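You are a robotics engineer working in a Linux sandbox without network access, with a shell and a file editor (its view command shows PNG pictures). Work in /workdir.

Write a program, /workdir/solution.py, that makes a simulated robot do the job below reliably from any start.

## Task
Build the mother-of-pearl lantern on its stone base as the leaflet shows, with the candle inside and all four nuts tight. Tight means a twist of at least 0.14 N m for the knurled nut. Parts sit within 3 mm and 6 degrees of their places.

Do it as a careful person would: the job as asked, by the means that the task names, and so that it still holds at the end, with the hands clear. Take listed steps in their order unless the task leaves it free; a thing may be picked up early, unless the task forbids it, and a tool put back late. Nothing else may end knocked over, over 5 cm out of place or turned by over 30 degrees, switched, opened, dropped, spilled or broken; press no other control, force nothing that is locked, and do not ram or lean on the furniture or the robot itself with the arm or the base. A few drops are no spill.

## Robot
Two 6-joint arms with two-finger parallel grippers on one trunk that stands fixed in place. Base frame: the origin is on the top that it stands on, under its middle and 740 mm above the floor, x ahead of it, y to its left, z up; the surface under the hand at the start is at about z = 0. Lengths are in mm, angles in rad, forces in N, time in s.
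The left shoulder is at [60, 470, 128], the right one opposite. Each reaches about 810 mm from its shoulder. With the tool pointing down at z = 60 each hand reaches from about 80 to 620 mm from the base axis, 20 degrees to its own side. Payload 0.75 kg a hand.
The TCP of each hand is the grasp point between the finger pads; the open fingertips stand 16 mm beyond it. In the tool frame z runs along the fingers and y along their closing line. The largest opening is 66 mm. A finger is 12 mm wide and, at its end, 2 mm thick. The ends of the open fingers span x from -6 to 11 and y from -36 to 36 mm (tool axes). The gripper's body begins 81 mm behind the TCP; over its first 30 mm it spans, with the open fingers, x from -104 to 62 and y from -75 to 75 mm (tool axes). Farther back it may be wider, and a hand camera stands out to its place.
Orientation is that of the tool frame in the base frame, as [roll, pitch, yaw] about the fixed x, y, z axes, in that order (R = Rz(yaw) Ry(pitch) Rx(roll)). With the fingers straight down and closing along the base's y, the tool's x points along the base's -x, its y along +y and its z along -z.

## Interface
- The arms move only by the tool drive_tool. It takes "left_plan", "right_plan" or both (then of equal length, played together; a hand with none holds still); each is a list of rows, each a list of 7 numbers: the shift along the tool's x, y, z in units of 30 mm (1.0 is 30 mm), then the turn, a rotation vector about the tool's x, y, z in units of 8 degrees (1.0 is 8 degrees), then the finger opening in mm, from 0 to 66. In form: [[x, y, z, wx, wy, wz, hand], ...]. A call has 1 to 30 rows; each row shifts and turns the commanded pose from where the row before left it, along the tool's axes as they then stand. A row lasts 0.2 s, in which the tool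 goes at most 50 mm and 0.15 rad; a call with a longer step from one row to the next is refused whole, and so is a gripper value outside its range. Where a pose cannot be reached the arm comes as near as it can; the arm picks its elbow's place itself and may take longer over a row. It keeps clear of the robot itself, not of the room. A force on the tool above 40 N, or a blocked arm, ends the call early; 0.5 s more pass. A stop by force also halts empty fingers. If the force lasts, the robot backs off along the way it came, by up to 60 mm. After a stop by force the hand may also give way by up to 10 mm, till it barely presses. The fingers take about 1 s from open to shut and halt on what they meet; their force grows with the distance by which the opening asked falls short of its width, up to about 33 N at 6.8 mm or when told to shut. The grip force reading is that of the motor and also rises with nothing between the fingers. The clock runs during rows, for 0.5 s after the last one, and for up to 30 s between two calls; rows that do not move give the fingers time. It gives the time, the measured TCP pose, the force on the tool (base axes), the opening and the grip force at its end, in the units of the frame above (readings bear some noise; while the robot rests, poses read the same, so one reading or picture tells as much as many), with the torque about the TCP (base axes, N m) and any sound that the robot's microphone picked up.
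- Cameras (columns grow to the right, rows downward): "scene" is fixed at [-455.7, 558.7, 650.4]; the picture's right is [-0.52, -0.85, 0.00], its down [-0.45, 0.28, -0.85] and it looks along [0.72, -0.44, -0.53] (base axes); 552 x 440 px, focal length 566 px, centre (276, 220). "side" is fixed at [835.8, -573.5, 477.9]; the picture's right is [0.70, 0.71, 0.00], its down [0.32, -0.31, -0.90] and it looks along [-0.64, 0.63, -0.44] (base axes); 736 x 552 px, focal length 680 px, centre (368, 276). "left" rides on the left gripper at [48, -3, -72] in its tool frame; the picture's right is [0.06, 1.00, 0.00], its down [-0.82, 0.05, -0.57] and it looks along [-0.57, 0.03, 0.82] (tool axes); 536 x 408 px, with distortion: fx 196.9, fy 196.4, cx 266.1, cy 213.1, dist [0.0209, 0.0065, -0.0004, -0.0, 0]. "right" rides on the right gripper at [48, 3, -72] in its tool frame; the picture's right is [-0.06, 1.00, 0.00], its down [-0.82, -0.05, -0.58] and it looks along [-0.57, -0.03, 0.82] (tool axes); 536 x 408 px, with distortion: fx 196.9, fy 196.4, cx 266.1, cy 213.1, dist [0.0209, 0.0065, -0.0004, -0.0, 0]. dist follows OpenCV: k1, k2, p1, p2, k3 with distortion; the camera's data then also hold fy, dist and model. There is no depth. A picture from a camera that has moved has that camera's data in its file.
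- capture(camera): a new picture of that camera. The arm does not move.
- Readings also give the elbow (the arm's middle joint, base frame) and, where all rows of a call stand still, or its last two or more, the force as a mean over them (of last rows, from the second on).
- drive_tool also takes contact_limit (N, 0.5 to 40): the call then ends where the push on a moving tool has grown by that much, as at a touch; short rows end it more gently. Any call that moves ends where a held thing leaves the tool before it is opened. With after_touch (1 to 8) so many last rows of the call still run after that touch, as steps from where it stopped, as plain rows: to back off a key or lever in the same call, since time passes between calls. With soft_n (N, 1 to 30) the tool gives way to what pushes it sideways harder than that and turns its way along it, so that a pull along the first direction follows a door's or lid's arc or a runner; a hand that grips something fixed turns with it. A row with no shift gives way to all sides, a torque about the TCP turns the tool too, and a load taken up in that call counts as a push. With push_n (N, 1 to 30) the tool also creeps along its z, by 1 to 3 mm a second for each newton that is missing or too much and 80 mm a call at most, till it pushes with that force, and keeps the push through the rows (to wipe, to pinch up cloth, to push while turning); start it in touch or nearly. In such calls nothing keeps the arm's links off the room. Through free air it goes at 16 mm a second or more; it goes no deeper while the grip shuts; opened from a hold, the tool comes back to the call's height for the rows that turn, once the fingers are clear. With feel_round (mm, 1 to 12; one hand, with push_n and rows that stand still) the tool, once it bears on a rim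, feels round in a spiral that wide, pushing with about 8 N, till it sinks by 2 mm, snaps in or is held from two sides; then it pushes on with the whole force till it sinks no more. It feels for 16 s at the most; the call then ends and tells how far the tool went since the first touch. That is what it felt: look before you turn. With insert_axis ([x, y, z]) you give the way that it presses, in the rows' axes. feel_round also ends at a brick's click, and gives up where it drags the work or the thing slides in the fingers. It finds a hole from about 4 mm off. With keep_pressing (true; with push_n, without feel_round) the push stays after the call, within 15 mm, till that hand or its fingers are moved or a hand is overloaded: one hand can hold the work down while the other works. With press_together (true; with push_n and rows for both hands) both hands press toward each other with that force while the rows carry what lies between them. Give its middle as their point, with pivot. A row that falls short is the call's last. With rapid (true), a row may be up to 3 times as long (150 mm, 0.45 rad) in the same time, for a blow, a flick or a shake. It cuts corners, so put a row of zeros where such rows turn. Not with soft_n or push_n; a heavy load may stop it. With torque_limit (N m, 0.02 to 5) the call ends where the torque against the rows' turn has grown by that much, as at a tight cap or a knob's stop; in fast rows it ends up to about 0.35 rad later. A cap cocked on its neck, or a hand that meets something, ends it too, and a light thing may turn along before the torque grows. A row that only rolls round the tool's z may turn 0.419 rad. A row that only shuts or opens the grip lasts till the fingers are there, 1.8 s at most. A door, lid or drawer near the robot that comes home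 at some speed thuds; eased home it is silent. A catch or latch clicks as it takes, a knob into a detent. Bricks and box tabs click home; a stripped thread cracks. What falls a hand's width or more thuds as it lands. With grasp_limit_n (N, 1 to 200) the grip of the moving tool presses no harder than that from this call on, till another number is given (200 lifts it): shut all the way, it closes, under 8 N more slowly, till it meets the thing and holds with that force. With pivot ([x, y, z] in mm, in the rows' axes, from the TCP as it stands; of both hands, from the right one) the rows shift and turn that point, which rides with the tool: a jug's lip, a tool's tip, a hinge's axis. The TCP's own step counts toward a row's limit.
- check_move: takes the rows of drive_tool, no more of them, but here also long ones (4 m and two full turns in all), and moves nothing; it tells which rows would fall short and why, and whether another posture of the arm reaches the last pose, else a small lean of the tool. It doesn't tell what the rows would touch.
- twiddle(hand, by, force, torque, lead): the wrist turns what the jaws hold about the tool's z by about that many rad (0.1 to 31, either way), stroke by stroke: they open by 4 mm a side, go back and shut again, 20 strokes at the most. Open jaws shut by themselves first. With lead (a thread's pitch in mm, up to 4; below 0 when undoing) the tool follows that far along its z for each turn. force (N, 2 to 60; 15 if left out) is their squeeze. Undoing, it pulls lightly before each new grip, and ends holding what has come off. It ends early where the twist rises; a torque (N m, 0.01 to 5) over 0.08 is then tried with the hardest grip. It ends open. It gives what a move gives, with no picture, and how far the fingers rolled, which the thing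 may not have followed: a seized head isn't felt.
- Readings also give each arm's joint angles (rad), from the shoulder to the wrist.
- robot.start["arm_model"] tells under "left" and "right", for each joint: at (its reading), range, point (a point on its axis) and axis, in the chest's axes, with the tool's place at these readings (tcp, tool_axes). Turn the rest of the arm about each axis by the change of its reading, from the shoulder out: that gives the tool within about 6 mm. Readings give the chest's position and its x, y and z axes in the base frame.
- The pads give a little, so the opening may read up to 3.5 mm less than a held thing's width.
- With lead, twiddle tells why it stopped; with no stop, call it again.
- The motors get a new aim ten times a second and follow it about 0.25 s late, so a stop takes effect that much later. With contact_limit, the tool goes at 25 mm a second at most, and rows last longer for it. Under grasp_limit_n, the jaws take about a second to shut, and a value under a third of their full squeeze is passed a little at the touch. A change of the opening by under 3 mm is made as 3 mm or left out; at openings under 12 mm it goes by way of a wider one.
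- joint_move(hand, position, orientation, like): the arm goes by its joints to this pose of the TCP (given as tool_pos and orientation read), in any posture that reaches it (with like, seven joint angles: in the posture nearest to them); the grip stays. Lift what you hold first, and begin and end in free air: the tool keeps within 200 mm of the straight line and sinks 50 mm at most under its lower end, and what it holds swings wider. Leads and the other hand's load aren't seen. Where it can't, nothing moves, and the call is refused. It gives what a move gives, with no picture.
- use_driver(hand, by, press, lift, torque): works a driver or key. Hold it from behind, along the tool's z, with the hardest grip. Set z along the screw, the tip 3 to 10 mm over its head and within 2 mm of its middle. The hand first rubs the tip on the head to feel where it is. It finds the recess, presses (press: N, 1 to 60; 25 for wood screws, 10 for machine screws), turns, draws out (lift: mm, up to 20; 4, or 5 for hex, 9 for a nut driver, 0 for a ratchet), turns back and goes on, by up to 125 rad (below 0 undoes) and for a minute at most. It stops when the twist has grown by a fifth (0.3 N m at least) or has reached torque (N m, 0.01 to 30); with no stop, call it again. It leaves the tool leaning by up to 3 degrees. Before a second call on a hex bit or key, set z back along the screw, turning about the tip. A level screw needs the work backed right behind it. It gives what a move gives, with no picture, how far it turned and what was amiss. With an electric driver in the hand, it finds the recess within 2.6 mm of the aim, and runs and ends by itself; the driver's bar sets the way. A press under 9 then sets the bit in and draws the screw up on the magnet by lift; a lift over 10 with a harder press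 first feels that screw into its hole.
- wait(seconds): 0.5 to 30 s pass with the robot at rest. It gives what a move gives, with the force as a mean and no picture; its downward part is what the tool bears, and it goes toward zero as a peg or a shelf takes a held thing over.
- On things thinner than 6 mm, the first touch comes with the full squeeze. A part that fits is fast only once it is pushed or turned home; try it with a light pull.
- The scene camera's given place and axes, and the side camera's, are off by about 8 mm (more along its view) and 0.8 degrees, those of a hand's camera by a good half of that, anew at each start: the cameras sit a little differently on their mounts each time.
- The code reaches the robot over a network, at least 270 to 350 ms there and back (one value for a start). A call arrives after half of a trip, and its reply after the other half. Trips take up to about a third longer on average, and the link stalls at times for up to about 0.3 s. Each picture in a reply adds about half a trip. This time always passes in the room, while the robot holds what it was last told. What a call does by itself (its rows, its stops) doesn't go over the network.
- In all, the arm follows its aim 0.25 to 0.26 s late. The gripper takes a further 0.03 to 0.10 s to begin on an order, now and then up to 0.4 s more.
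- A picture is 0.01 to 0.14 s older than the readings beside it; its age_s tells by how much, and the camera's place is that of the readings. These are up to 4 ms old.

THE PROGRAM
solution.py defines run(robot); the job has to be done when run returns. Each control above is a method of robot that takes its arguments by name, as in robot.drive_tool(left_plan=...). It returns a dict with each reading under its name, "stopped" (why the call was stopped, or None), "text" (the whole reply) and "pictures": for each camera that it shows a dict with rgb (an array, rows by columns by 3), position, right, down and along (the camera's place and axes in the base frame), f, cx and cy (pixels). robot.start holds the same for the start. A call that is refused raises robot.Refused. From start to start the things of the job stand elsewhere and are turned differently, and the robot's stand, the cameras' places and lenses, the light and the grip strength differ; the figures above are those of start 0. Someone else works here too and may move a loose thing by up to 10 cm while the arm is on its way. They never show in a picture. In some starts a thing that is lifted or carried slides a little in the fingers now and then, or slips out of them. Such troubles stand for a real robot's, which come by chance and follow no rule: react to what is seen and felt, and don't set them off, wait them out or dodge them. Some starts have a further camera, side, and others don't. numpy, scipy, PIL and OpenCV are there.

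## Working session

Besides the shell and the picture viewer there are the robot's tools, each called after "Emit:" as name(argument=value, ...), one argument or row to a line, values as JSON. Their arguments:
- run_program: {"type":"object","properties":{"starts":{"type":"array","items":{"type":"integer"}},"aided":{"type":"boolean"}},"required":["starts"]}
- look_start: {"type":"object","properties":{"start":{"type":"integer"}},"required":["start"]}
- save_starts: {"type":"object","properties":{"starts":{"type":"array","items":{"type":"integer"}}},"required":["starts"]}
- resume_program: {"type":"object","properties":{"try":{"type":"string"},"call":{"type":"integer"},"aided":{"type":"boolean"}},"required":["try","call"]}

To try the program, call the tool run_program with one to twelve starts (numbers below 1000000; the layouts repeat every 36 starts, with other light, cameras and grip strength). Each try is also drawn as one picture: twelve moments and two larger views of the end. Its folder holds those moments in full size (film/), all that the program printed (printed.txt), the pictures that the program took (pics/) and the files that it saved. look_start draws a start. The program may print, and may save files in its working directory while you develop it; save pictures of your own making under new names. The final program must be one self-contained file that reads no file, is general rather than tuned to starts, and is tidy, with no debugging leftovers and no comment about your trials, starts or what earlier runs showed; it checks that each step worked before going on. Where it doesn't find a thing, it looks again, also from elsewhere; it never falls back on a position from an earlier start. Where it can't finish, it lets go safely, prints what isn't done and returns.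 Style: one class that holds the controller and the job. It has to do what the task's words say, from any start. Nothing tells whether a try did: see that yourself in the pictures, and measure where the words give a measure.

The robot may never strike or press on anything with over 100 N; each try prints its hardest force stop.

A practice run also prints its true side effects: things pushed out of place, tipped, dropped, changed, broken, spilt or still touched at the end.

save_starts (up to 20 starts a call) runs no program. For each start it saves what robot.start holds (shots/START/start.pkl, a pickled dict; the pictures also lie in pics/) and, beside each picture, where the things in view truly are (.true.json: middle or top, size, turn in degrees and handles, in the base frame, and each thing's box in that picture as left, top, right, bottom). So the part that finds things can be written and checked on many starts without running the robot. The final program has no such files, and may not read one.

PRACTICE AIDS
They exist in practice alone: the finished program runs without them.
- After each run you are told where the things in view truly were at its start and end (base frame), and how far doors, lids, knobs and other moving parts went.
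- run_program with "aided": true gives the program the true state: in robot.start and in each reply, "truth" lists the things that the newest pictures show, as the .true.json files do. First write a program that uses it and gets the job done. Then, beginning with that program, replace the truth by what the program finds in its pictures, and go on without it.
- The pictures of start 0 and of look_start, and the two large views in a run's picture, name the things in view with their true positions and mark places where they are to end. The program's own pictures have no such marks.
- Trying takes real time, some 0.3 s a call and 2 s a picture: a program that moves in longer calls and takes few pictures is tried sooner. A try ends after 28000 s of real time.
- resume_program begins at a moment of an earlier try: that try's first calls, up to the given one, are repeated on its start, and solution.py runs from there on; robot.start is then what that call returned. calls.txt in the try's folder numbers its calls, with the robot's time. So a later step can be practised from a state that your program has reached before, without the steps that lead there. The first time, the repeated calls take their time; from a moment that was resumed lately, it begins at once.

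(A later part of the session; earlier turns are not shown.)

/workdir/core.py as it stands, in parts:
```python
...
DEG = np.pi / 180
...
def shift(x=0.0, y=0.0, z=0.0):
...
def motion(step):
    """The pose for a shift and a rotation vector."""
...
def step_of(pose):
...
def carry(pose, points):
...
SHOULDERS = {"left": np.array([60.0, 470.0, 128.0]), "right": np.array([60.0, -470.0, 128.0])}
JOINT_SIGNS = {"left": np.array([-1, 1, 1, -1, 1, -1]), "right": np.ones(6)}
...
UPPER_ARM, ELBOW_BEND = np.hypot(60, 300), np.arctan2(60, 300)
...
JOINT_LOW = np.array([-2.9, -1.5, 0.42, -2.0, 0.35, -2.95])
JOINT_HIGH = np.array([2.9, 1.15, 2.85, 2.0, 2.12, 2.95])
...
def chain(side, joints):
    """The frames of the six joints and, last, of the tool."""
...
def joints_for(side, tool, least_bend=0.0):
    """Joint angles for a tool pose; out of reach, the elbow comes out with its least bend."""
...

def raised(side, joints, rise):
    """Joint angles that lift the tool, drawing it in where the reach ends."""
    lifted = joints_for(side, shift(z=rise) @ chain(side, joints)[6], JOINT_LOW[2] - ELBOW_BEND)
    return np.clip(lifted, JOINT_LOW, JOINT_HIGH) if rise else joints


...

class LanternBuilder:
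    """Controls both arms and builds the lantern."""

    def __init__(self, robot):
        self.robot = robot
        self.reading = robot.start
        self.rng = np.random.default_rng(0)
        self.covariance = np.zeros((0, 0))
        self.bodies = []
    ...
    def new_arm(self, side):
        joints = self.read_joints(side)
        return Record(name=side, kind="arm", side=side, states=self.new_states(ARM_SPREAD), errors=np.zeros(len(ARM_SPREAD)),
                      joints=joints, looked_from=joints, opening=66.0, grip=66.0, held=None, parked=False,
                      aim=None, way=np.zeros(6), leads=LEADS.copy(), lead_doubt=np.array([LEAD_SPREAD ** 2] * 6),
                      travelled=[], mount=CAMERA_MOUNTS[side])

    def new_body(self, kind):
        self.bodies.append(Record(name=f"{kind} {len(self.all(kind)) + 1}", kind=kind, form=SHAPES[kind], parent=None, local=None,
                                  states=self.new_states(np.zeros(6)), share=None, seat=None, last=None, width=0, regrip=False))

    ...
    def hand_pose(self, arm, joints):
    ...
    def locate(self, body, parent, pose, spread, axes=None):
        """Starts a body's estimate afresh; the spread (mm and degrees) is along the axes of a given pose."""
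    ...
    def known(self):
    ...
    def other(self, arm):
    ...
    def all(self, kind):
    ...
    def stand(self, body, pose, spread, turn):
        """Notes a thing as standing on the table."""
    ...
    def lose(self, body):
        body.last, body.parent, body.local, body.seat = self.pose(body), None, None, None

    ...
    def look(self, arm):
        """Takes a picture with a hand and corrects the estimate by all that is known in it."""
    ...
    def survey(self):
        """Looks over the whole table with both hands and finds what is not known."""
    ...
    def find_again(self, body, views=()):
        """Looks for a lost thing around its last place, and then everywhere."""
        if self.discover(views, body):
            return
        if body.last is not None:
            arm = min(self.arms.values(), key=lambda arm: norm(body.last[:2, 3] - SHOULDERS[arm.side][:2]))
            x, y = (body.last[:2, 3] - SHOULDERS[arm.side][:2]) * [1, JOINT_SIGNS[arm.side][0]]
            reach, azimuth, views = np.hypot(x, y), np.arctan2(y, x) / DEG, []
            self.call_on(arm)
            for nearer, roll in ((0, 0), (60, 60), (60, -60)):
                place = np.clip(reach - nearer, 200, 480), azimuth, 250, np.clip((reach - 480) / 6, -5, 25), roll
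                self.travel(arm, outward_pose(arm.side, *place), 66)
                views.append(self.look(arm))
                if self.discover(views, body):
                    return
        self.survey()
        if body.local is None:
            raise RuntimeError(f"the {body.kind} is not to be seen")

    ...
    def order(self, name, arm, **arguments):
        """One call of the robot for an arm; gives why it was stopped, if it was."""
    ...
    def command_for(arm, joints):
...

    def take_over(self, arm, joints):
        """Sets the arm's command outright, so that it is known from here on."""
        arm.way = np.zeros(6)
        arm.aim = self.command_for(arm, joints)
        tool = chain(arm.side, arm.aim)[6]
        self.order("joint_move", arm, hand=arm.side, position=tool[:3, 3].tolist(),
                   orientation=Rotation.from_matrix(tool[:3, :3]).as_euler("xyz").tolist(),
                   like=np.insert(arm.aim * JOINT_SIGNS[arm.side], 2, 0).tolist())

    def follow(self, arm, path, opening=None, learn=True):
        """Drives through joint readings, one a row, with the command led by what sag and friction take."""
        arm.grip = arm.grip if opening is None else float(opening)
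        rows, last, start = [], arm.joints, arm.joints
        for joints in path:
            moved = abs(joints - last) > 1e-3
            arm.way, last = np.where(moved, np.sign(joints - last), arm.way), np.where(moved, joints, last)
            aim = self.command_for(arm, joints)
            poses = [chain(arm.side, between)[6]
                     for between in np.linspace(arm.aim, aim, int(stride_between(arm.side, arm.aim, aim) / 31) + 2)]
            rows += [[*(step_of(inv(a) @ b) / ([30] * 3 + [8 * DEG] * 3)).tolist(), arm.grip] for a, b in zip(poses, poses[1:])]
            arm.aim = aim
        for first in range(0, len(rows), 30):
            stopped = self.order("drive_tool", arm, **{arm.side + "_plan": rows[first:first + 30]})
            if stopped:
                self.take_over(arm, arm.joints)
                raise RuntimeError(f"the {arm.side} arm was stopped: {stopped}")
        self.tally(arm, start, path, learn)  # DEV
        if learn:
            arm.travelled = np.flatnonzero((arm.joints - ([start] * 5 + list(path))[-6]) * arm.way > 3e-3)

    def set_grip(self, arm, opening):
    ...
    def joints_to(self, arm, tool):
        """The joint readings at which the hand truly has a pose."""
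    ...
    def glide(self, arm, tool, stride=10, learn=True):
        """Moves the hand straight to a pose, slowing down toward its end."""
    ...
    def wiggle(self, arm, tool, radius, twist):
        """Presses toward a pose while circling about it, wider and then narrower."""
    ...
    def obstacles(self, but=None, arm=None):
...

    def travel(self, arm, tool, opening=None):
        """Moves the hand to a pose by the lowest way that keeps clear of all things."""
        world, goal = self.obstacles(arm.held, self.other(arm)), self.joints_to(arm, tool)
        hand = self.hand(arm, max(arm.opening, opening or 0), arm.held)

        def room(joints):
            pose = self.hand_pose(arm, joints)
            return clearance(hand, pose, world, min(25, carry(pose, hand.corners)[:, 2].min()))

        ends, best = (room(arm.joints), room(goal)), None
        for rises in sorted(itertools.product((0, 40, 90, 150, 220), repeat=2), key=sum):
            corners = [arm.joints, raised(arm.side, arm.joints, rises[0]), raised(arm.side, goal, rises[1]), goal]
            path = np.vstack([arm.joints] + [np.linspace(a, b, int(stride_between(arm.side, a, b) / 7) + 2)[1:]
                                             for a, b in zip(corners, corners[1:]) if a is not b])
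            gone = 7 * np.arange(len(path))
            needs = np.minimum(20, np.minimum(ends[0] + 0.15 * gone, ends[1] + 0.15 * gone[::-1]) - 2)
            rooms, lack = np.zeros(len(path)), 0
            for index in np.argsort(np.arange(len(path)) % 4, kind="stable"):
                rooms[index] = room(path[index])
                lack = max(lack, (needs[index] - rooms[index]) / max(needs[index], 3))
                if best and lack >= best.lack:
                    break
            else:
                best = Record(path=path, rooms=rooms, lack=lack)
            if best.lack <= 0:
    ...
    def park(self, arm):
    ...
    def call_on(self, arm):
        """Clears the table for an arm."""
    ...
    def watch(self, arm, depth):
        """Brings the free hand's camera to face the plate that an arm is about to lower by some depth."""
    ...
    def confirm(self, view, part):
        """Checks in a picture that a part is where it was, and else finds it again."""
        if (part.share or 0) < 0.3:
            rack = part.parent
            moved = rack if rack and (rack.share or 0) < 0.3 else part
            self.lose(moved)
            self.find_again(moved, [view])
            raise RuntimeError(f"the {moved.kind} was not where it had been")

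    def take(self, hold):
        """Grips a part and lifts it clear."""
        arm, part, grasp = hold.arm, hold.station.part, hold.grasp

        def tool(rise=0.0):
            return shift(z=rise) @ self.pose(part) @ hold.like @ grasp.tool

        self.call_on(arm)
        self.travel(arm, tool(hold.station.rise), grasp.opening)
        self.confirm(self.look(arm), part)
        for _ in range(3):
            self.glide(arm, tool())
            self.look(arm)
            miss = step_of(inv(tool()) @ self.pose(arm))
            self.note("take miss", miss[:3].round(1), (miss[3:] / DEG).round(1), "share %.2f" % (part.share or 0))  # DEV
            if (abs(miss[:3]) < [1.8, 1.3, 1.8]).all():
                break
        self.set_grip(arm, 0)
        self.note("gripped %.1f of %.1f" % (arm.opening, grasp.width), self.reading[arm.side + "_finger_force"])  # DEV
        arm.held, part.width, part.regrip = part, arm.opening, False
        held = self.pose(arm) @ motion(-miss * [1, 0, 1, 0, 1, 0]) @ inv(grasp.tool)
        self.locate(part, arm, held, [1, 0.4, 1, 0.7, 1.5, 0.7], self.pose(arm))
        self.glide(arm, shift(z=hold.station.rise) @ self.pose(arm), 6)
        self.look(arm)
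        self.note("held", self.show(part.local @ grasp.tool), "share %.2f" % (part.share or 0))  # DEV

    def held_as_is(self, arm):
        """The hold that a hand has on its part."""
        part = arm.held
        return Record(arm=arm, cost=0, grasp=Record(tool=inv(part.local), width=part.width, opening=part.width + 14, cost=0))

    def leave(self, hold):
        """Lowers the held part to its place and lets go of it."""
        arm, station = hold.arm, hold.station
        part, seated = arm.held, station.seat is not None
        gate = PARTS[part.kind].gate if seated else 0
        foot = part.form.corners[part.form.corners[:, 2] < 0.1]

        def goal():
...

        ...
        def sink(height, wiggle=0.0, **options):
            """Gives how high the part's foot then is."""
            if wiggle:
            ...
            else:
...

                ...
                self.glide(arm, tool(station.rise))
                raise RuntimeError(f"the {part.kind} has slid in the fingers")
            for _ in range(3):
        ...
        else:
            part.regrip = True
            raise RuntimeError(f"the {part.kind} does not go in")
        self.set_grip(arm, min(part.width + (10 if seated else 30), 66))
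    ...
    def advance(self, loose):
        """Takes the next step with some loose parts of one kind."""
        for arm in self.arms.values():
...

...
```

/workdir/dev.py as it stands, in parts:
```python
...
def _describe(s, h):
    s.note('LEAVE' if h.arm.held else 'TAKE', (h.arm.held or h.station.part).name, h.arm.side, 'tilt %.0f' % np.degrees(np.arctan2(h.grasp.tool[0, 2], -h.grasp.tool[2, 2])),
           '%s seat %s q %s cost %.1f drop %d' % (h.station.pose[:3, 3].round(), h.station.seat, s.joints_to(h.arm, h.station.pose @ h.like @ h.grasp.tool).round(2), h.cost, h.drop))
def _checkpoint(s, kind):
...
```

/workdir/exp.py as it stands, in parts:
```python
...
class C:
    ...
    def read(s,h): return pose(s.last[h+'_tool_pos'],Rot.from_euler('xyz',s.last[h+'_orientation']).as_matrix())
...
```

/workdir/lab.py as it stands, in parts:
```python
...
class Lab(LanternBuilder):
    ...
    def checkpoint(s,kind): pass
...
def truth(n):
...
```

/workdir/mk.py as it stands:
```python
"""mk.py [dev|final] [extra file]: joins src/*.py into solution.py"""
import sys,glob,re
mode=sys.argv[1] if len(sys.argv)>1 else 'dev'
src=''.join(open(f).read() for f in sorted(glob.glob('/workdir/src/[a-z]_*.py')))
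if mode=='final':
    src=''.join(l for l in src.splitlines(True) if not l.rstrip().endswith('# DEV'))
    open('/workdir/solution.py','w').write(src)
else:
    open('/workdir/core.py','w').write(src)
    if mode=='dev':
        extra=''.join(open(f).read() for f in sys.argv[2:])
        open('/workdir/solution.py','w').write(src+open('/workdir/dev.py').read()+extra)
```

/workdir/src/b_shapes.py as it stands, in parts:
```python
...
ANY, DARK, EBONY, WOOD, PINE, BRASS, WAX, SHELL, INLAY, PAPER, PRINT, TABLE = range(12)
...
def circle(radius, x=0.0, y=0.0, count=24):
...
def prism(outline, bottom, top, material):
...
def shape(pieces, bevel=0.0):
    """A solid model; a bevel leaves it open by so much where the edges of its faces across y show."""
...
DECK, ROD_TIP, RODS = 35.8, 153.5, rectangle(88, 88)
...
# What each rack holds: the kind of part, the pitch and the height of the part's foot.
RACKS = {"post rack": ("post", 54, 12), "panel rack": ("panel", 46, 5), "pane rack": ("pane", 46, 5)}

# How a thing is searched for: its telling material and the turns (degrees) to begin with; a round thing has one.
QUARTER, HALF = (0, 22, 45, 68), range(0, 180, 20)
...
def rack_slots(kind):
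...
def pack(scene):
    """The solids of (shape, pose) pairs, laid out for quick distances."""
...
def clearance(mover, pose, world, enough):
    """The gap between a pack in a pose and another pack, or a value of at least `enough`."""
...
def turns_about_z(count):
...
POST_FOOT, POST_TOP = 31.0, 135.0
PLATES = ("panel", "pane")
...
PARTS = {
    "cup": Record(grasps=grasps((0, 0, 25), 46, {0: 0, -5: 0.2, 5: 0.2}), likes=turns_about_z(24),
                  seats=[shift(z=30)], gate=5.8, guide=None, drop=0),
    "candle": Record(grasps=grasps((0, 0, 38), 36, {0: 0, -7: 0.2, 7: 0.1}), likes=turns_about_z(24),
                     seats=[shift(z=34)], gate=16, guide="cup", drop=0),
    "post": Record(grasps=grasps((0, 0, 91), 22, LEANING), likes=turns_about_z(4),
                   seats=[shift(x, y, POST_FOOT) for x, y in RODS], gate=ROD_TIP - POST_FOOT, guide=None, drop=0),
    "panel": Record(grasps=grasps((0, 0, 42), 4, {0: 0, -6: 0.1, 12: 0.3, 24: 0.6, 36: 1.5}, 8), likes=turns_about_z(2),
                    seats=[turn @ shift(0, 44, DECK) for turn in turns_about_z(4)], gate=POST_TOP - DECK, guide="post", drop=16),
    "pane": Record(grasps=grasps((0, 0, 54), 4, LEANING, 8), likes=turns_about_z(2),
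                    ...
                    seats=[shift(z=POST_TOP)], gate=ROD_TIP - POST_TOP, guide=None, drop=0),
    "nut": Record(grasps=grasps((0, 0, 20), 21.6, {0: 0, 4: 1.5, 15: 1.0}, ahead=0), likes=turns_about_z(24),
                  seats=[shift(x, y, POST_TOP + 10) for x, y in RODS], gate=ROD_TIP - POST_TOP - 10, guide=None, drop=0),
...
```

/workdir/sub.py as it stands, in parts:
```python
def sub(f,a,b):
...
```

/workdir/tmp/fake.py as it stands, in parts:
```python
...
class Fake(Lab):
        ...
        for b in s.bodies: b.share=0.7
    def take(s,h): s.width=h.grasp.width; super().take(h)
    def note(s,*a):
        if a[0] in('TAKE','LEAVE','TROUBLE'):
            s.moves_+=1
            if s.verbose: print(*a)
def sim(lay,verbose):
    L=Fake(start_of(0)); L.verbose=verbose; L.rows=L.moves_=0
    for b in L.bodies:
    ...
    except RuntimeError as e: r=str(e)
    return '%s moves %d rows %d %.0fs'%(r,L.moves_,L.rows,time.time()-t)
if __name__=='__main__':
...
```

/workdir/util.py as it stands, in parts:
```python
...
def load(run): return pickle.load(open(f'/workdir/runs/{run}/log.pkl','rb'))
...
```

```bash
cd /workdir; cp -r src tmp/src_014; cat sub.py; cat > src/g_planning.py <<'E'

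    # ---- planning

    def station(self, part, parent, local, world, gate=0.0, seat=None):
        """A place where a hand may take a part or leave it; the opening that leads there lies `gate` above it."""
        return Record(part=part, parent=parent, local=local, world=world, gate=gate, rise=max(gate + 14, 40 * (seat is None)),
                      seat=seat, delay=0.0, holds={})

    def place_of(self, station):
        """The pose of a station, in line with the parts that guide a part into it."""
        guides = self.all(PARTS[station.part.kind].guide) if station.parent is self.base else []
        slips = [guide.local[:2, 3] - PARTS[guide.kind].seats[guide.seat][:2, 3] for guide in guides
                 if guide.seat is not None and norm(guide.local[:2, 3] - station.local[:2, 3]) < 50]
        return self.pose(station.parent) @ shift(*np.mean(slips or [(0, 0)], 0)) @ station.local

    def is_free(self, parent, local, but):
        point = (self.pose(parent) @ local)[:3, 3]
        return all(norm(self.pose(body)[:3, 3] - point) > 12 for body in self.known()
                   if body is not but and (body.kind == but.kind or body.kind in PLATES))

    def best_hold(self, arm, grasp, station):
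        """The cheapest way for a grasp to serve a station, among the part's equal turns, or None."""
        rules, options, seated = PARTS[station.part.kind], [], station.seat is not None
        steepest = -0.985 if seated and station.part.kind == "nut" else -0.45
        place = self.place_of(station)
        for like in rules.likes:
            tool = place @ like @ grasp.tool
            if tool[2, 2] < steepest:
                joints = np.array([self.joints_to(arm, shift(z=z) @ tool) for z in (0, station.rise)])
                spare = np.minimum(joints - JOINT_LOW, JOINT_HIGH - joints).min(0)
                if spare.min() > 0:
                    strain = np.maximum(1 - spare / [0.2, 0.2, 0.3, 0.3, 0.2, 0.3], 0) ** 2 @ [1, 1, 2, 1, 1, 1]
                    options.append((strain + 0.3 * joints[0, 3] ** 2 + 0.12 * joints[0, 5] ** 2, like, tool))
        best, hand = None, options and self.hand(arm, grasp.width + 10 if seated else grasp.opening)
        for cost, like, tool in sorted(options, key=lambda option: option[0]):
            if best and cost >= best.cost:
                break
            for drop in range(0, 1 + rules.drop * seated, 2):
                room = 8 if carry(tool, hand.corners)[:, 2].min() > 0.5 else 0
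                for z in np.arange(drop, station.rise + 12, 12):
                    room = clearance(hand, shift(z=z) @ tool, station.world, room) if room > 1 else room
                total = cost + (8 - room) ** 2 / 16 + drop / 4
                if room > 1 and (not best or total < best.cost):
                    best = Record(arm=arm, grasp=grasp, station=station, like=like, drop=drop, cost=total)
                if room >= 8:
                    break
        return best

    def hold_at(self, station, arm, grasp):
        if (arm.side, id(grasp)) not in station.holds:
            station.holds[arm.side, id(grasp)] = self.best_hold(arm, grasp, station)
        return station.holds[arm.side, id(grasp)]

    def holds_at(self, station):
        holds = (self.hold_at(station, arm, grasp) for arm in self.arms.values() for grasp in PARTS[station.part.kind].grasps)
        return [hold for hold in holds if hold]

    def cheapest_move(self, takes, stations):
        """Of some holds that take a part, the cheapest that can also leave it at one of some stations."""
        pairs = ((take, self.hold_at(station, take.arm, take.grasp)) for take in takes for station in stations)
        moves = [Record(take=take, leave=leave, cost=6 + take.grasp.cost + take.cost + leave.cost + leave.station.delay)
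                 for take, leave in pairs if leave]
        return min(moves, key=lambda move: move.cost, default=None)

    def free_seats(self, part, world):
        """The seats that a part may go to. Panes go to the far ones first, as they may have to pass through the near ones."""
        rules = PARTS[part.kind]
        seats = [self.station(part, self.base, local, world, rules.gate, seat)
                 for seat, local in enumerate(rules.seats) if self.is_free(self.base, local, part)]
        if part.kind == "pane":
            rack = self.pose(self.all("pane rack")[0])[:3, 3]
            ways = [norm(self.place_of(seat)[:3, 3] - rack) for seat in seats]
            for seat, way in zip(seats, ways):
                seat.delay = 0.3 * (max(ways) - way)
        return seats

    def slot_stops(self, part, world):
        """Where a plate can wait upright: in the lantern on a panel, or in a rack."""
        for panel in self.all("panel"):
            if panel.seat is not None and self.is_free(self.base, PARTS["pane"].seats[panel.seat], part):
                yield [self.station(part, self.base, PARTS["pane"].seats[panel.seat], world, PARTS["pane"].gate)]
        for rack in self.all("panel rack") + self.all("pane rack"):
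            yield [self.station(part, rack, slot, world, RACK_DEPTH) for slot in rack_slots(rack.kind)
                   if self.is_free(rack, slot, part)]

    def table_stops(self, part, world):
        """Places on the bare table that both hands reach, the handiest first, each with the part's turns."""
        probe = pack([(shape(prism(circle(4, count=4), 1, 60, ANY)), shift())])
        size = norm(part.form.corners[:, :2], axis=1).max()
        spots = np.mgrid[60:470:20, -260:261:20].reshape(2, -1).T
        far = np.max([norm(spots - shoulder[:2], axis=1) for shoulder in SHOULDERS.values()], 0)
        spots, far = spots[far < 650], far[far < 650]
        rooms = np.array([clearance(probe, shift(*spot), world, size + 60) for spot in spots]) - size
        merits = np.where(rooms > 8, rooms - np.maximum(far - 520, 0) / 2, -np.inf)
        while np.isfinite(merits.max()):
            spot = spots[merits.argmax()]
            merits[norm(spots - spot, axis=1) < 35] = -np.inf
            yield [self.station(part, None, shift(*spot) @ turn, world)
                   for turn in turns_about_z(12)[:max(12 // len(PARTS[part.kind].likes), 1)]]

    def plan(self, part, takes):
        """The first move of the cheapest way from some holds to a free seat, by way of a stop if need be."""
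        world = self.obstacles(part)
        seats = self.free_seats(part, world)
        best = None if part.regrip else self.cheapest_move(takes, seats)
        places = (self.slot_stops if part.kind in PLATES else self.table_stops)(part, world)
        for count, stops in enumerate(() if best and best.cost < 13 else places):
            if count > (5 if best else 25):
                break
            for stop in stops:
                first = self.cheapest_move(takes, [stop])
                onward = first and self.cheapest_move(self.holds_at(stop), seats)
                if onward and (not best or first.cost + onward.cost < best.cost):
                    best = Record(take=first.take, leave=first.leave, cost=first.cost + onward.cost)
        if not best:
            raise Trouble(f"no hand can bring a {part.kind} to its place")
        return best
E
cat > src/h_handling.py <<'E'

    # ---- handling

    def confirm(self, view, part):
        """Checks in a picture that a part is where it was, and else finds it again."""
        if (part.share or 0) < 0.3 and part.parent is not self.base:
            rack = part.parent
            moved = rack if rack and (rack.share or 0) < 0.3 else part
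            self.lose(moved)
            self.find_again(moved, [view])
            raise Trouble(f"the {moved.kind} was not where it had been")

    def withdraw(self, arm, height):
        """Lifts the hand straight up to a height."""
        self.glide(arm, shift(z=max(height - self.pose(arm)[2, 3], 0)) @ self.pose(arm), 7)

    def take(self, hold):
        """Grips a part and lifts it clear."""
        arm, part, grasp = hold.arm, hold.station.part, hold.grasp

        def tool(rise=0.0):
            return shift(z=rise) @ self.pose(part) @ hold.like @ grasp.tool

        self.call_on(arm)
        self.travel(arm, tool(hold.station.rise), grasp.opening)
        self.confirm(self.look(arm), part)
        arm.clear_above = tool(hold.station.rise)[2, 3]
        if hold.station.parent is self.base:
            self.glide(arm, tool(hold.station.rise - 15))
            self.look(arm)
        for _ in range(3):
            self.glide(arm, tool())
            self.look(arm)
            miss = step_of(inv(tool()) @ self.pose(arm))
            self.note("take miss", miss[:3].round(1), (miss[3:] / DEG).round(1), "share %.2f" % (part.share or 0))  # DEV
            if (abs(miss[:3]) < [1.8, 1.3, 1.8]).all():
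                break
        self.set_grip(arm, 0)
        self.note("gripped %.1f of %.1f" % (arm.opening, grasp.width), self.reading[arm.side + "_finger_force"])  # DEV
        if not -2.5 < arm.opening - grasp.width < 1.5:
            self.set_grip(arm, grasp.opening)
            self.lose(part)
            raise Trouble(f"the fingers did not get the {part.kind}")
        arm.held, part.width, part.regrip = part, arm.opening, False
        held = self.pose(arm) @ motion(-miss * [1, 0, 1, 0, 1, 0]) @ inv(grasp.tool)
        self.locate(part, arm, held, [1, 0.4, 1, 0.7, 1.5, 0.7], self.pose(arm))
        self.withdraw(arm, arm.clear_above)
        self.look(arm)
        self.note("held", self.show(part.local @ grasp.tool), "share %.2f" % (part.share or 0))  # DEV

    def held_as_is(self, arm):
        """The hold that a hand has on its part."""
        part = arm.held
        return Record(arm=arm, cost=0, grasp=Record(tool=inv(part.local), width=part.width, opening=part.width + 14, cost=0))

    def leave(self, hold):
        """Lowers the held part to its place and lets go of it."""
        arm, station = hold.arm, hold.station
        part, gate = arm.held, station.gate
        foot = part.form.corners[part.form.corners[:, 2] < 0.1]

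        def goal():
            return self.place_of(station) @ hold.like

        def tool(height):
            return shift(z=height) @ goal() @ inv(grip)

        def miss():
            return inv(goal()) @ self.pose(part)

        def sink(height, wiggle=0.0, **options):
            """Gives how high the part's foot then is."""
            if wiggle:
                self.wiggle(arm, tool(height), wiggle, 1.5 * DEG)
            else:
                self.glide(arm, tool(height), **options)
            for eye in eyes:
                self.look(eye)
            self.note("  wiggle" if wiggle else "  to", "%.1f:" % height, self.show(miss()), "share %.2f" % (part.share or 0), self.show(grip @ inv(part.local)))  # DEV
            return carry(miss(), foot)[:, 2].max()

        def enter(depth, limit, wiggle):
            return sink(depth, stride=4, learn=False) < limit or sink(depth, wiggle) < limit

        grip = part.local
        self.call_on(arm)
        self.travel(arm, tool(station.rise))
        arm.clear_above = tool(station.rise)[2, 3]
        eyes = [arm] + (self.watch(arm, station.rise) if part.kind in PLATES and station.parent is self.base else [])
        for eye in eyes:
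            self.look(eye)
        end = hold.drop or -2
        for attempt in range(3):
            if norm(step_of(inv(hold.grasp.tool) @ inv(part.local)) * [1, 1, 1, 60, 60, 60]) > 4:
                raise Trouble(f"the {part.kind} has slid in the fingers")
            for _ in range(3):
                grip = part.local
                sink(gate + 5)
                if norm(miss()[:2, 3]) < 1.2 or not gate:
                    break
            if not gate:
                sink(-1.5, stride=3, learn=False)
                break
            if part.kind == "nut":
                sink(gate - 3, stride=3, learn=False)
                self.checkpoint("tighten")  # DEV
                self.tighten(arm)
                break
            steps = [(depth, depth + slack, wiggle) for depth, slack, wiggle in ((gate - 5, 3, 2.5 + attempt), (gate - 17, 5, 2))
                     if depth > end + 4]
            if all(enter(*step) for step in steps + [(end, end + 4, 1.5 if steps else 2.5 + attempt)]):
                break
            if hold.drop and miss()[2, 3] < 30:
                break
            sink(gate + 8)
        else:
            part.regrip = True
            raise Trouble(f"the {part.kind} does not go in")
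        arm.held, part.seat, part.gate = None, station.seat, gate
        self.set_grip(arm, min(part.width + (10 if gate else 30), 66))
        if gate:
            self.locate(part, station.parent, goal(), [0.7, 0.7, 0.5 + hold.drop / 2, 0.5, 0.5, 1])
        else:
            self.stand(part, goal(), 1.5, 1.5)
        self.withdraw(arm, arm.clear_above)
        for eye in eyes:
            self.look(eye)
            self.note("left", self.show(miss()), "share %.2f" % (part.share or 0))  # DEV

    def tighten(self, arm):
        for _ in range(4):
            self.order("twiddle", arm, hand=arm.side, by=31, force=20, torque=0.2, lead=1)
            self.note(self.reading["text"][:400].replace("\n", " | "))  # DEV
            if self.reading["stopped"]:
                break
        self.take_over(arm, arm.joints)

    # ---- the job

    def start(self):
        for arm in self.arms.values():
            self.take_over(arm, raised(arm.side, arm.joints, max(280 - self.pose(arm)[2, 3], 5)))
        self.survey()

    def advance(self, loose):
        """Takes the next step with some loose parts of one kind."""
        for arm in self.arms.values():
            if arm.clear_above > self.pose(arm)[2, 3] + 6:
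                self.withdraw(arm, arm.clear_above)
            arm.clear_above = 0
        for arm in self.arms.values():
            if arm.held:
                move = self.plan(arm.held, [self.held_as_is(arm)])
                self.describe(move.leave)  # DEV
                return self.leave(move.leave)
        lost = [part for part in loose if part not in self.known()]
        if lost:
            return self.find_again(lost[0].parent or lost[0])
        loose = [part for part in loose if part.parent is self.base] or loose
        takes = [hold for part in loose
                 for hold in self.holds_at(self.station(part, None, self.pose(part), self.obstacles(part), part.gate))]
        move = self.plan(loose[0], takes)
        self.describe(move.take)  # DEV
        return self.take(move.take)

    def build(self):
        troubles = 0
        for kind in PARTS:
            while loose := [part for part in self.all(kind) if part.seat is None]:
                self.checkpoint(kind)  # DEV
                try:
                    self.advance(loose)
                except Trouble as trouble:
                    self.note("TROUBLE", trouble)  # DEV
                    troubles += 1
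                    if troubles > 8 or "not to be seen" in str(trouble):
                        raise
        for arm in self.arms.values():
            self.park(arm)


def run(robot):
    builder = LanternBuilder(robot)
    builder.start()
    builder.build()
E
python - <<'E'
from sub import sub
import re,glob
for f in glob.glob('src/*.py'):
    s=open(f).read().replace('raise RuntimeError','raise Trouble'); open(f,'w').write(s)
sub('h','if hold.station.parent is self.base:\n            self.glide','if part.parent is self.base:\n            self.glide')
sub('d','class LanternBuilder:','Trouble = RuntimeError\n\n\nclass LanternBuilder:')
sub('d','held=None, parked=False,','held=None, parked=False,\n                      clear_above=0.0,')
sub('d','width=0, regrip=False))','width=0, gate=0.0,\n                                  regrip=False))')
sub('b','''"pane rack": ("pane", 46, 5)}
''','''"pane rack": ("pane", 46, 5)}
RACK_DEPTH = 13.0
''')
sub('e','''        body.last, body.parent, body.local, body.seat = self.pose(body), None, None, None''','''        body.last, body.parent, body.local, body.seat, body.gate = self.pose(body), None, None, None, 0.0''')
sub('f','''    def take_over(self, arm, joints):
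        """Sets the arm's command outright, so that it is known from here on."""
        arm.way = np.zeros(6)
        arm.aim = self.command_for(arm, joints)
        tool = chain(arm.side, arm.aim)[6]
        self.order("joint_move", arm, hand=arm.side, position=tool[:3, 3].tolist(),
                   orientation=Rotation.from_matrix(tool[:3, :3]).as_euler("xyz").tolist(),
                   like=np.insert(arm.aim * JOINT_SIGNS[arm.side], 2, 0).tolist())
''','''    def restate(self, arm):
        """Sets the arm's command outright; a long series of rows lets it drift."""
        tool = chain(arm.side, arm.aim)[6]
        try:
            self.order("joint_move", arm, hand=arm.side, position=tool[:3, 3].tolist(),
                       orientation=Rotation.from_matrix(tool[:3, :3]).as_euler("xyz").tolist(),
                       like=np.insert(arm.aim * JOINT_SIGNS[arm.side], 2, 0).tolist())
        except self.robot.Refused as refusal:
            print(f"The {arm.side} arm keeps its command: {refusal}")

    def take_over(self, arm, joints):
        """Gives an arm whose command is not known a new one."""
        arm.way = np.zeros(6)
        arm.aim = self.command_for(arm, joints)
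        self.restate(arm)

    def check_hold(self, arm):
        """Notes a held part as lost if the fingers have closed on nothing."""
        part = arm.held
        if part and arm.opening < part.width / 2:
            arm.held = None
            self.lose(part)
            raise Trouble(f"the {part.kind} slipped out of the fingers")
''')
sub('f','''                self.take_over(arm, arm.joints)
                raise Trouble(f"the {arm.side} arm was stopped: {stopped}")
''','''                self.note("STOP", stopped, self.pose(arm)[:3, 3].round())  # DEV
                self.take_over(arm, arm.joints)
                self.set_grip(arm, arm.grip)
            self.check_hold(arm)
            if stopped:
                raise Trouble(f"the {arm.side} arm was stopped: {stopped}")
''')
sub('f','''    def travel(self, arm, tool, opening=None):
        """Moves the hand to a pose by the lowest way that keeps clear of all things."""
        world, goal = self.obstacles(arm.held, self.other(arm)), self.joints_to(arm, tool)
        hand = self.hand(arm, max(arm.opening, opening or 0), arm.held)

        def room(joints):
            pose = self.hand_pose(arm, joints)
            return clearance(hand, pose, world, min(25, carry(pose, hand.corners)[:, 2].min()))

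        ends, best = (room(arm.joints), room(goal)), None
        for rises in sorted(itertools.product((0, 40, 90, 150, 220), repeat=2), key=sum):
            corners = [arm.joints, raised(arm.side, arm.joints, rises[0]), raised(arm.side, goal, rises[1]), goal]
''','''    def travel(self, arm, tool, opening=None):
        """Moves the hand to a pose by the lowest way that keeps clear of all things, drawn in if need be."""
        self.restate(arm)
        world, goal = self.obstacles(arm.held, self.other(arm)), self.joints_to(arm, tool)
        hand = self.hand(arm, max(arm.opening, opening or 0), arm.held)

        def room(joints):
            pose = self.hand_pose(arm, joints)
            return clearance(hand, pose, world, min(25, carry(pose, hand.corners)[:, 2].min()))

        ends, best = (room(arm.joints), room(goal)), None
        detours = sorted(itertools.product((0, 40, 90, 150, 220), repeat=2), key=sum)
        for inward, rises in itertools.product((0, 120), detours):
            corners = [arm.joints, raised(arm.side, arm.joints, rises[0]), raised(arm.side, goal, rises[1]), goal]
            if inward:
                corners[2:2] = [raised(arm.side, corner, 0, inward) for corner in corners[1:3]]
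''')
sub('a','''def raised(side, joints, rise):
    """Joint angles that lift the tool, drawing it in where the reach ends."""
    lifted = joints_for(side, shift(z=rise) @ chain(side, joints)[6], JOINT_LOW[2] - ELBOW_BEND)
    return np.clip(lifted, JOINT_LOW, JOINT_HIGH) if rise else joints
''','''def raised(side, joints, rise, inward=0):
    """Joint angles that lift the tool and draw it in, the more so where the reach ends."""
    change = shift(-inward * np.cos(joints[0]), -inward * np.sin(joints[0]), rise)
    lifted = joints_for(side, change @ chain(side, joints)[6], JOINT_LOW[2] - ELBOW_BEND)
    return np.clip(lifted, JOINT_LOW, JOINT_HIGH) if rise or inward else joints
''')
sub('b','{0: 0, -6: 0.1, 12: 0.3, 24: 0.6, 36: 1.5}, 8)','{0: 0, -6: 0.1, 12: 0.3, 24: 0.6, 36: 1.5, 48: 2.5}, 8)')
sub('b','gate=POST_TOP - DECK, guide="post", drop=16','gate=POST_TOP - DECK, guide="post", drop=30')
sub('b','{0: 0, 4: 1.5, 15: 1.0}','{0: 0, 4: 1.5, 8: 3.0, 15: 1.0}')
E
python - <<'E'
s=open('dev.py').read()
s=s.replace("(h.station.pose[:3, 3].round(), h.station.seat, s.joints_to(h.arm, h.station.pose @ h.like","(s.place_of(h.station)[:3, 3].round(), h.station.seat, s.joints_to(h.arm, s.place_of(h.station) @ h.like")
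open('dev.py','w').write(s)
E
python mk.py core; python - <<'E'
from lab import *
L=pickle.load(open('tmp/layouts.pkl','rb'))
for k,lay in L.items():
    n=int(k.split('start')[1])
    f=lambda T:'(%d %d %d)'%(*T[:2,3],np.degrees(np.arctan2(T[1,0],T[0,0])))
    print(n,' '.join(a+f(lay[a]) for a in ('base 1','leaflet 1','post rack 1','panel rack 1','pane rack 1')), [lay['nut %d'%i][:2,3].round().astype(int).tolist() for i in (1,2,3,4)])
print(truth(0)[:3])
E
```

```text
def sub(f,a,b):
    f=f if '/' in f or f.endswith('.py') else __import__('glob').glob(f'/workdir/src/{f}_*.py')[0]
    s=open(f).read(); assert s.count(a)==1,(f,s.count(a),a); open(f,'w').write(s.replace(a,b))
1 base 1(330 -99 0) leaflet 1(503 -94 0) post rack 1(274 120 -4) panel rack 1(394 127 3) pane rack 1(389 -295 6) [[218, -67], [205, -112], [136, -46], [276, -343]]
10 base 1(325 0 0) leaflet 1(493 21 0) post rack 1(260 208 11) panel rack 1(374 268 -4) pane rack 1(377 -224 0) [[460, -129], [446, -76], [189, -49], [197, -108]]
12 base 1(325 101 0) leaflet 1(464 126 6) post rack 1(210 313 161) panel rack 1(336 336 0) pane rack 1(361 -100 173) [[188, 145], [189, -132], [153, -45], [465, -152]]
15 base 1(333 0 0) leaflet 1(493 39 3) post rack 1(265 224 166) panel rack 1(390 210 0) pane rack 1(377 -195 14) [[159, -115], [225, -403], [160, 69], [205, -475]]
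18 base 1(331 97 0) leaflet 1(496 97 0) post rack 1(273 380 9) panel rack 1(382 333 0) pane rack 1(388 -87 0) [[226, -168], [309, -91], [417, -299], [445, 83]]
2 base 1(282 -51 0) leaflet 1(442 -58 -2) post rack 1(231 160 0) panel rack 1(342 200 13) pane rack 1(312 -287 11) [[68, -73], [59, -171], [191, -266], [392, -149]]
23 base 1(329 0 0) leaflet 1(500 -4 1) post rack 1(188 133 12) panel rack 1(384 236 6) pane rack 1(371 -214 -1) [[457, -22], [149, -165], [65, -342], [542, -356]]
29 base 1(334 -1 0) leaflet 1(488 -60 2) post rack 1(270 276 -1) panel rack 1(397 210 4) pane rack 1(403 -224 -6) [[193, -22], [190, -301], [501, -335], [120, -316]]
3 base 1(333 -99 0) leaflet 1(503 -115 0) post rack 1(263 183 4) panel rack 1(384 96 4) pane rack 1(392 -343 6) [[289, -410], [246, 6], [266, -240], [75, -206]]
5 base 1(328 -1 0) leaflet 1(497 -40 0) post rack 1(144 196 146) panel rack 1(410 197 0) pane rack 1(408 -198 15) [[459, 27], [264, -237], [211, -230], [175, -294]]
7 base 1(331 -100 0) leaflet 1(491 -97 0) post rack 1(146 88 159) panel rack 1(313 174 4) pane rack 1(357 -298 1) [[452, -277], [372, -441], [186, -188], [539, -395]]
9 base 1(325 -48 0) leaflet 1(472 -77 1) post rack 1(191 177 166) panel rack 1(322 192 -177) pane rack 1(362 -236 0) [[301, -373], [189, -372], [84, -241], [226, 8]]
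[{'name': 'candle cup', 'centre': [158.0, 177.0, 10.0], 'size': [46.0, 46.0, 20.0], 'yaw': -43.0, 'tilt': 0, 'foot_top_z': [0.0, 20.0]}, {'name': 'pillar candle', 'centre': [370.0, 475.0, 20.0], 'size': [36.0, 36.0, 40.0], 'yaw': -20.0, 'tilt': 0, 'foot_top_z': [0.0, 40.0], 'box': [462, 146, 513, 176]}, {'name': 'corner post', 'centre': [293.0, 359.0, 64.0], 'size': [22.0, 22.0, 104.0], 'yaw': -91.0, 'tilt': 0, 'foot_top_z': [12.0, 116.0], 'box': [464, 88, 539, 121]}]
```

```bash
cd /workdir; grep -c "slot_stops\|restate" core.py; python - <<'E'
from sub import sub
sub('tmp/fake.py',"    def take(s,h):","    def restate(s,arm): pass\n    def tighten(s,arm): pass\n    def take(s,h):")
sub('tmp/fake.py',"s.moves_+=1\n            if s.verbose: print(*a)","s.moves_+=1\n            if s.verbose or a[0]=='TROUBLE': print(*a)\n            elif a[0]=='LEAVE': s.log.append(a[1][:5].strip()+a[2][0].upper()+a[3][5:]+('' if 'seat None' not in a[4] else '*')+('' if a[4].endswith('drop 0') else 'd'+a[4].split()[-1]))")
sub('tmp/fake.py',"L.rows=L.moves_=0","L.rows=L.moves_=0; L.log=[]")
sub('tmp/fake.py',"return '%s moves %d rows %d %.0fs'%(r,L.moves_,L.rows,time.time()-t)","return '%s moves %d rows %d %.0fs\\n   '%(r,L.moves_,L.rows,time.time()-t)+' '.join(L.log)")
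E
(timeout 550 python tmp/fake.py 1 10 12 15 18 2 > tmp/f1.txt 2>&1 &) ; timeout 550 python tmp/fake.py 23 29 3 5 7 9 > tmp/f2.txt 2>&1; sleep 20; cat tmp/f1.txt tmp/f2.txt | cut -c1-400
```

```text
5
TROUBLE no hand can bring a nut to its place
TROUBLE no hand can bring a nut to its place
TROUBLE no hand can bring a nut to its place
TROUBLE no hand can bring a nut to its place
TROUBLE no hand can bring a nut to its place
TROUBLE no hand can bring a nut to its place
TROUBLE no hand can bring a nut to its place
TROUBLE no hand can bring a nut to its place
TROUBLE no hand can bring a nut to its place
009_start1 [330. -99.] no hand can bring a nut to its place moves 49 rows 2560 24s
   cup 1L0* cup 1R0 candlR0 postR12 postR24 postR36 postL36 panelL24d14 panelR24d14 panelL36d18 panelL24* panelR-6d6 paneR12 paneR12 paneR12 paneR24 frameR0 nut 4R0 nut 3R0 nut 2R0
009_start10 [326.   0.] ok moves 44 rows 2685 22s
   cup 1L0 candlL0 postL12 postL12 postL24 postL12* postR12 panelL-6d6 panelL0d10 panelL12d10 panelL24d14 paneR36 paneR12 paneR12 paneR12 frameR0 nut 1R0 nut 4R0 nut 3L0 nut 2R-0* nut 2L0 cowlL12
009_start12 [326. 101.] ok moves 44 rows 2761 31s
   cup 1L0 candlL0 postL12 postL12 postL12 postL12 panelL-6d4 panelL-6d4 panelL-6d6 panelL-6d6 paneL36 paneR24 paneL12 paneR36 frameR24 nut 3L0 nut 1L0 nut 2R0* nut 2L0 nut 4R0* nut 4L0 cowlL0
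009_start15 [333.   1.] ok moves 42 rows 2599 20s
   cup 1L0 candlL0 postL12 postL24 postL24 postR24 panelL-6d6 panelL0d10 panelL12d10 panelL24d14 paneR36 paneR12 paneR24 paneR12 frameR-0 nut 1R0 nut 3L0 nut 2R0 nut 4R0* nut 4L0 cowlL12
TROUBLE no hand can bring a pane to its place
TROUBLE no hand can bring a pane to its place
TROUBLE no hand can bring a pane to its place
TROUBLE no hand can bring a pane to its place
TROUBLE no hand can bring a pane to its place
TROUBLE no hand can bring a pane to its place
TROUBLE no hand can bring a pane to its place
TROUBLE no hand can bring a pane to its place
TROUBLE no hand can bring a pane to its place
009_start18 [331.  98.] no hand can bring a pane to its place moves 35 rows 1833 13s
   cup 1L0 candlL0 postL12 postL12 postL12 postL12 panelL-6d4 panelL-6d4 panelL-6d6 panelL-6d6 paneL36 paneR24 paneR36
009_start2 [282. -51.] ok moves 44 rows 2774 22s
   cup 1L0 candlL0 postR12 postR24 postL24 postL12* postR12 panelL-6d6 panelL-6d4 panelL24d14 panelL0* panelR-6d6 paneR12 paneR12 paneR12 paneR12 frameR0 nut 2R0 nut 3R-0 nut 1L0 nut 4R0 cowlL12
TROUBLE no hand can bring a nut to its place
TROUBLE no hand can bring a nut to its place
TROUBLE no hand can bring a nut to its place
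TROUBLE no hand can bring a nut to its place
TROUBLE no hand can bring a nut to its place
TROUBLE no hand can bring a nut to its place
TROUBLE no hand can bring a nut to its place
TROUBLE no hand can bring a nut to its place
TROUBLE no hand can bring a nut to its place
009_start23 [330.   1.] no hand can bring a nut to its place moves 49 rows 2457 20s
   cup 1L0 candlL0 postL12 postL12 postL24 postL12* postR24 panelL-6d6 panelL0d10 panelL12d10 panelL24d14 paneR36 paneR12 paneR24 paneR12 frameR0 nut 2R0 nut 4R0 nut 3R0* nut 3L-0
009_start29 [334.  -2.] ok moves 44 rows 2727 22s
   cup 1L0 candlL0 postL12 postL24 postL24 postL12* postR24 panelL-6d6 panelL0d10 panelL12d10 panelL36d18 paneR36 paneR12 paneR24 paneR12 frameR0 nut 3R0 nut 2R0 nut 1L0 nut 4R0* nut 4L0 cowlL12
TROUBLE no hand can bring a panel to its place
TROUBLE no hand can bring a panel to its place
TROUBLE no hand can bring a panel to its place
TROUBLE no hand can bring a panel to its place
TROUBLE no hand can bring a panel to its place
TROUBLE no hand can bring a panel to its place
TROUBLE no hand can bring a panel to its place
TROUBLE no hand can bring a panel to its place
TROUBLE no hand can bring a panel to its place
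009_start3 [ 334. -100.] no hand can bring a panel to its place moves 33 rows 1537 16s
   cup 1L0* cup 1R0 candlL0* candlR0 postR24 postR36 postL36 postL12* postR12 panelL24d14 panelL36d18 panelL36d18
TROUBLE no hand can bring a nut to its place
TROUBLE no hand can bring a nut to its place
TROUBLE no hand can bring a nut to its place
TROUBLE no hand can bring a nut to its place
TROUBLE no hand can bring a nut to its place
TROUBLE no hand can bring a nut to its place
TROUBLE no hand can bring a nut to its place
TROUBLE no hand can bring a nut to its place
TROUBLE no hand can bring a nut to its place
009_start5 [329.  -2.] no hand can bring a nut to its place moves 45 rows 2333 16s
   cup 1L0 candlL0 postL12 postR24 postL12 postR36 panelL-6d6 panelL0d10 panelL12d10 panelL24d14 paneR36 paneR12 paneR24 paneR12 frameR0 nut 3R0 nut 2R0 nut 4R8
009_start7 [ 331. -101.] ok moves 48 rows 2976 28s
   cup 1L0* cup 1R0 candlL-7* candlR0 postR12 postR12 postR12 postR36 panelL24d14 panelL36d18 panelL36d18 panelL24* panelR-6d6 paneR12 paneR12 paneR12 paneR12 frameR-0 nut 2R0 nut 3R0 nut 4R0 nut 1R0 cowlL0* cowlR0
TROUBLE no hand can bring a nut to its place
TROUBLE no hand can bring a nut to its place
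TROUBLE no hand can bring a nut to its place
TROUBLE no hand can bring a nut to its place
TROUBLE no hand can bring a nut to its place
TROUBLE no hand can bring a nut to its place
TROUBLE no hand can bring a nut to its place
TROUBLE no hand can bring a nut to its place
TROUBLE no hand can bring a nut to its place
009_start9 [325. -48.] no hand can bring a nut to its place moves 51 rows 2764 24s
   cup 1L-5* cup 1R0 candlL7 postR12 postR24 postL24 postL12* postR12 panelL-6d6 panelL12d10 panelL24d14 panelL12* panelR-6d6 paneR12 paneR12 paneR12 paneR24 frameR0 nut 3R-0 nut 1R0 nut 2R-0
```

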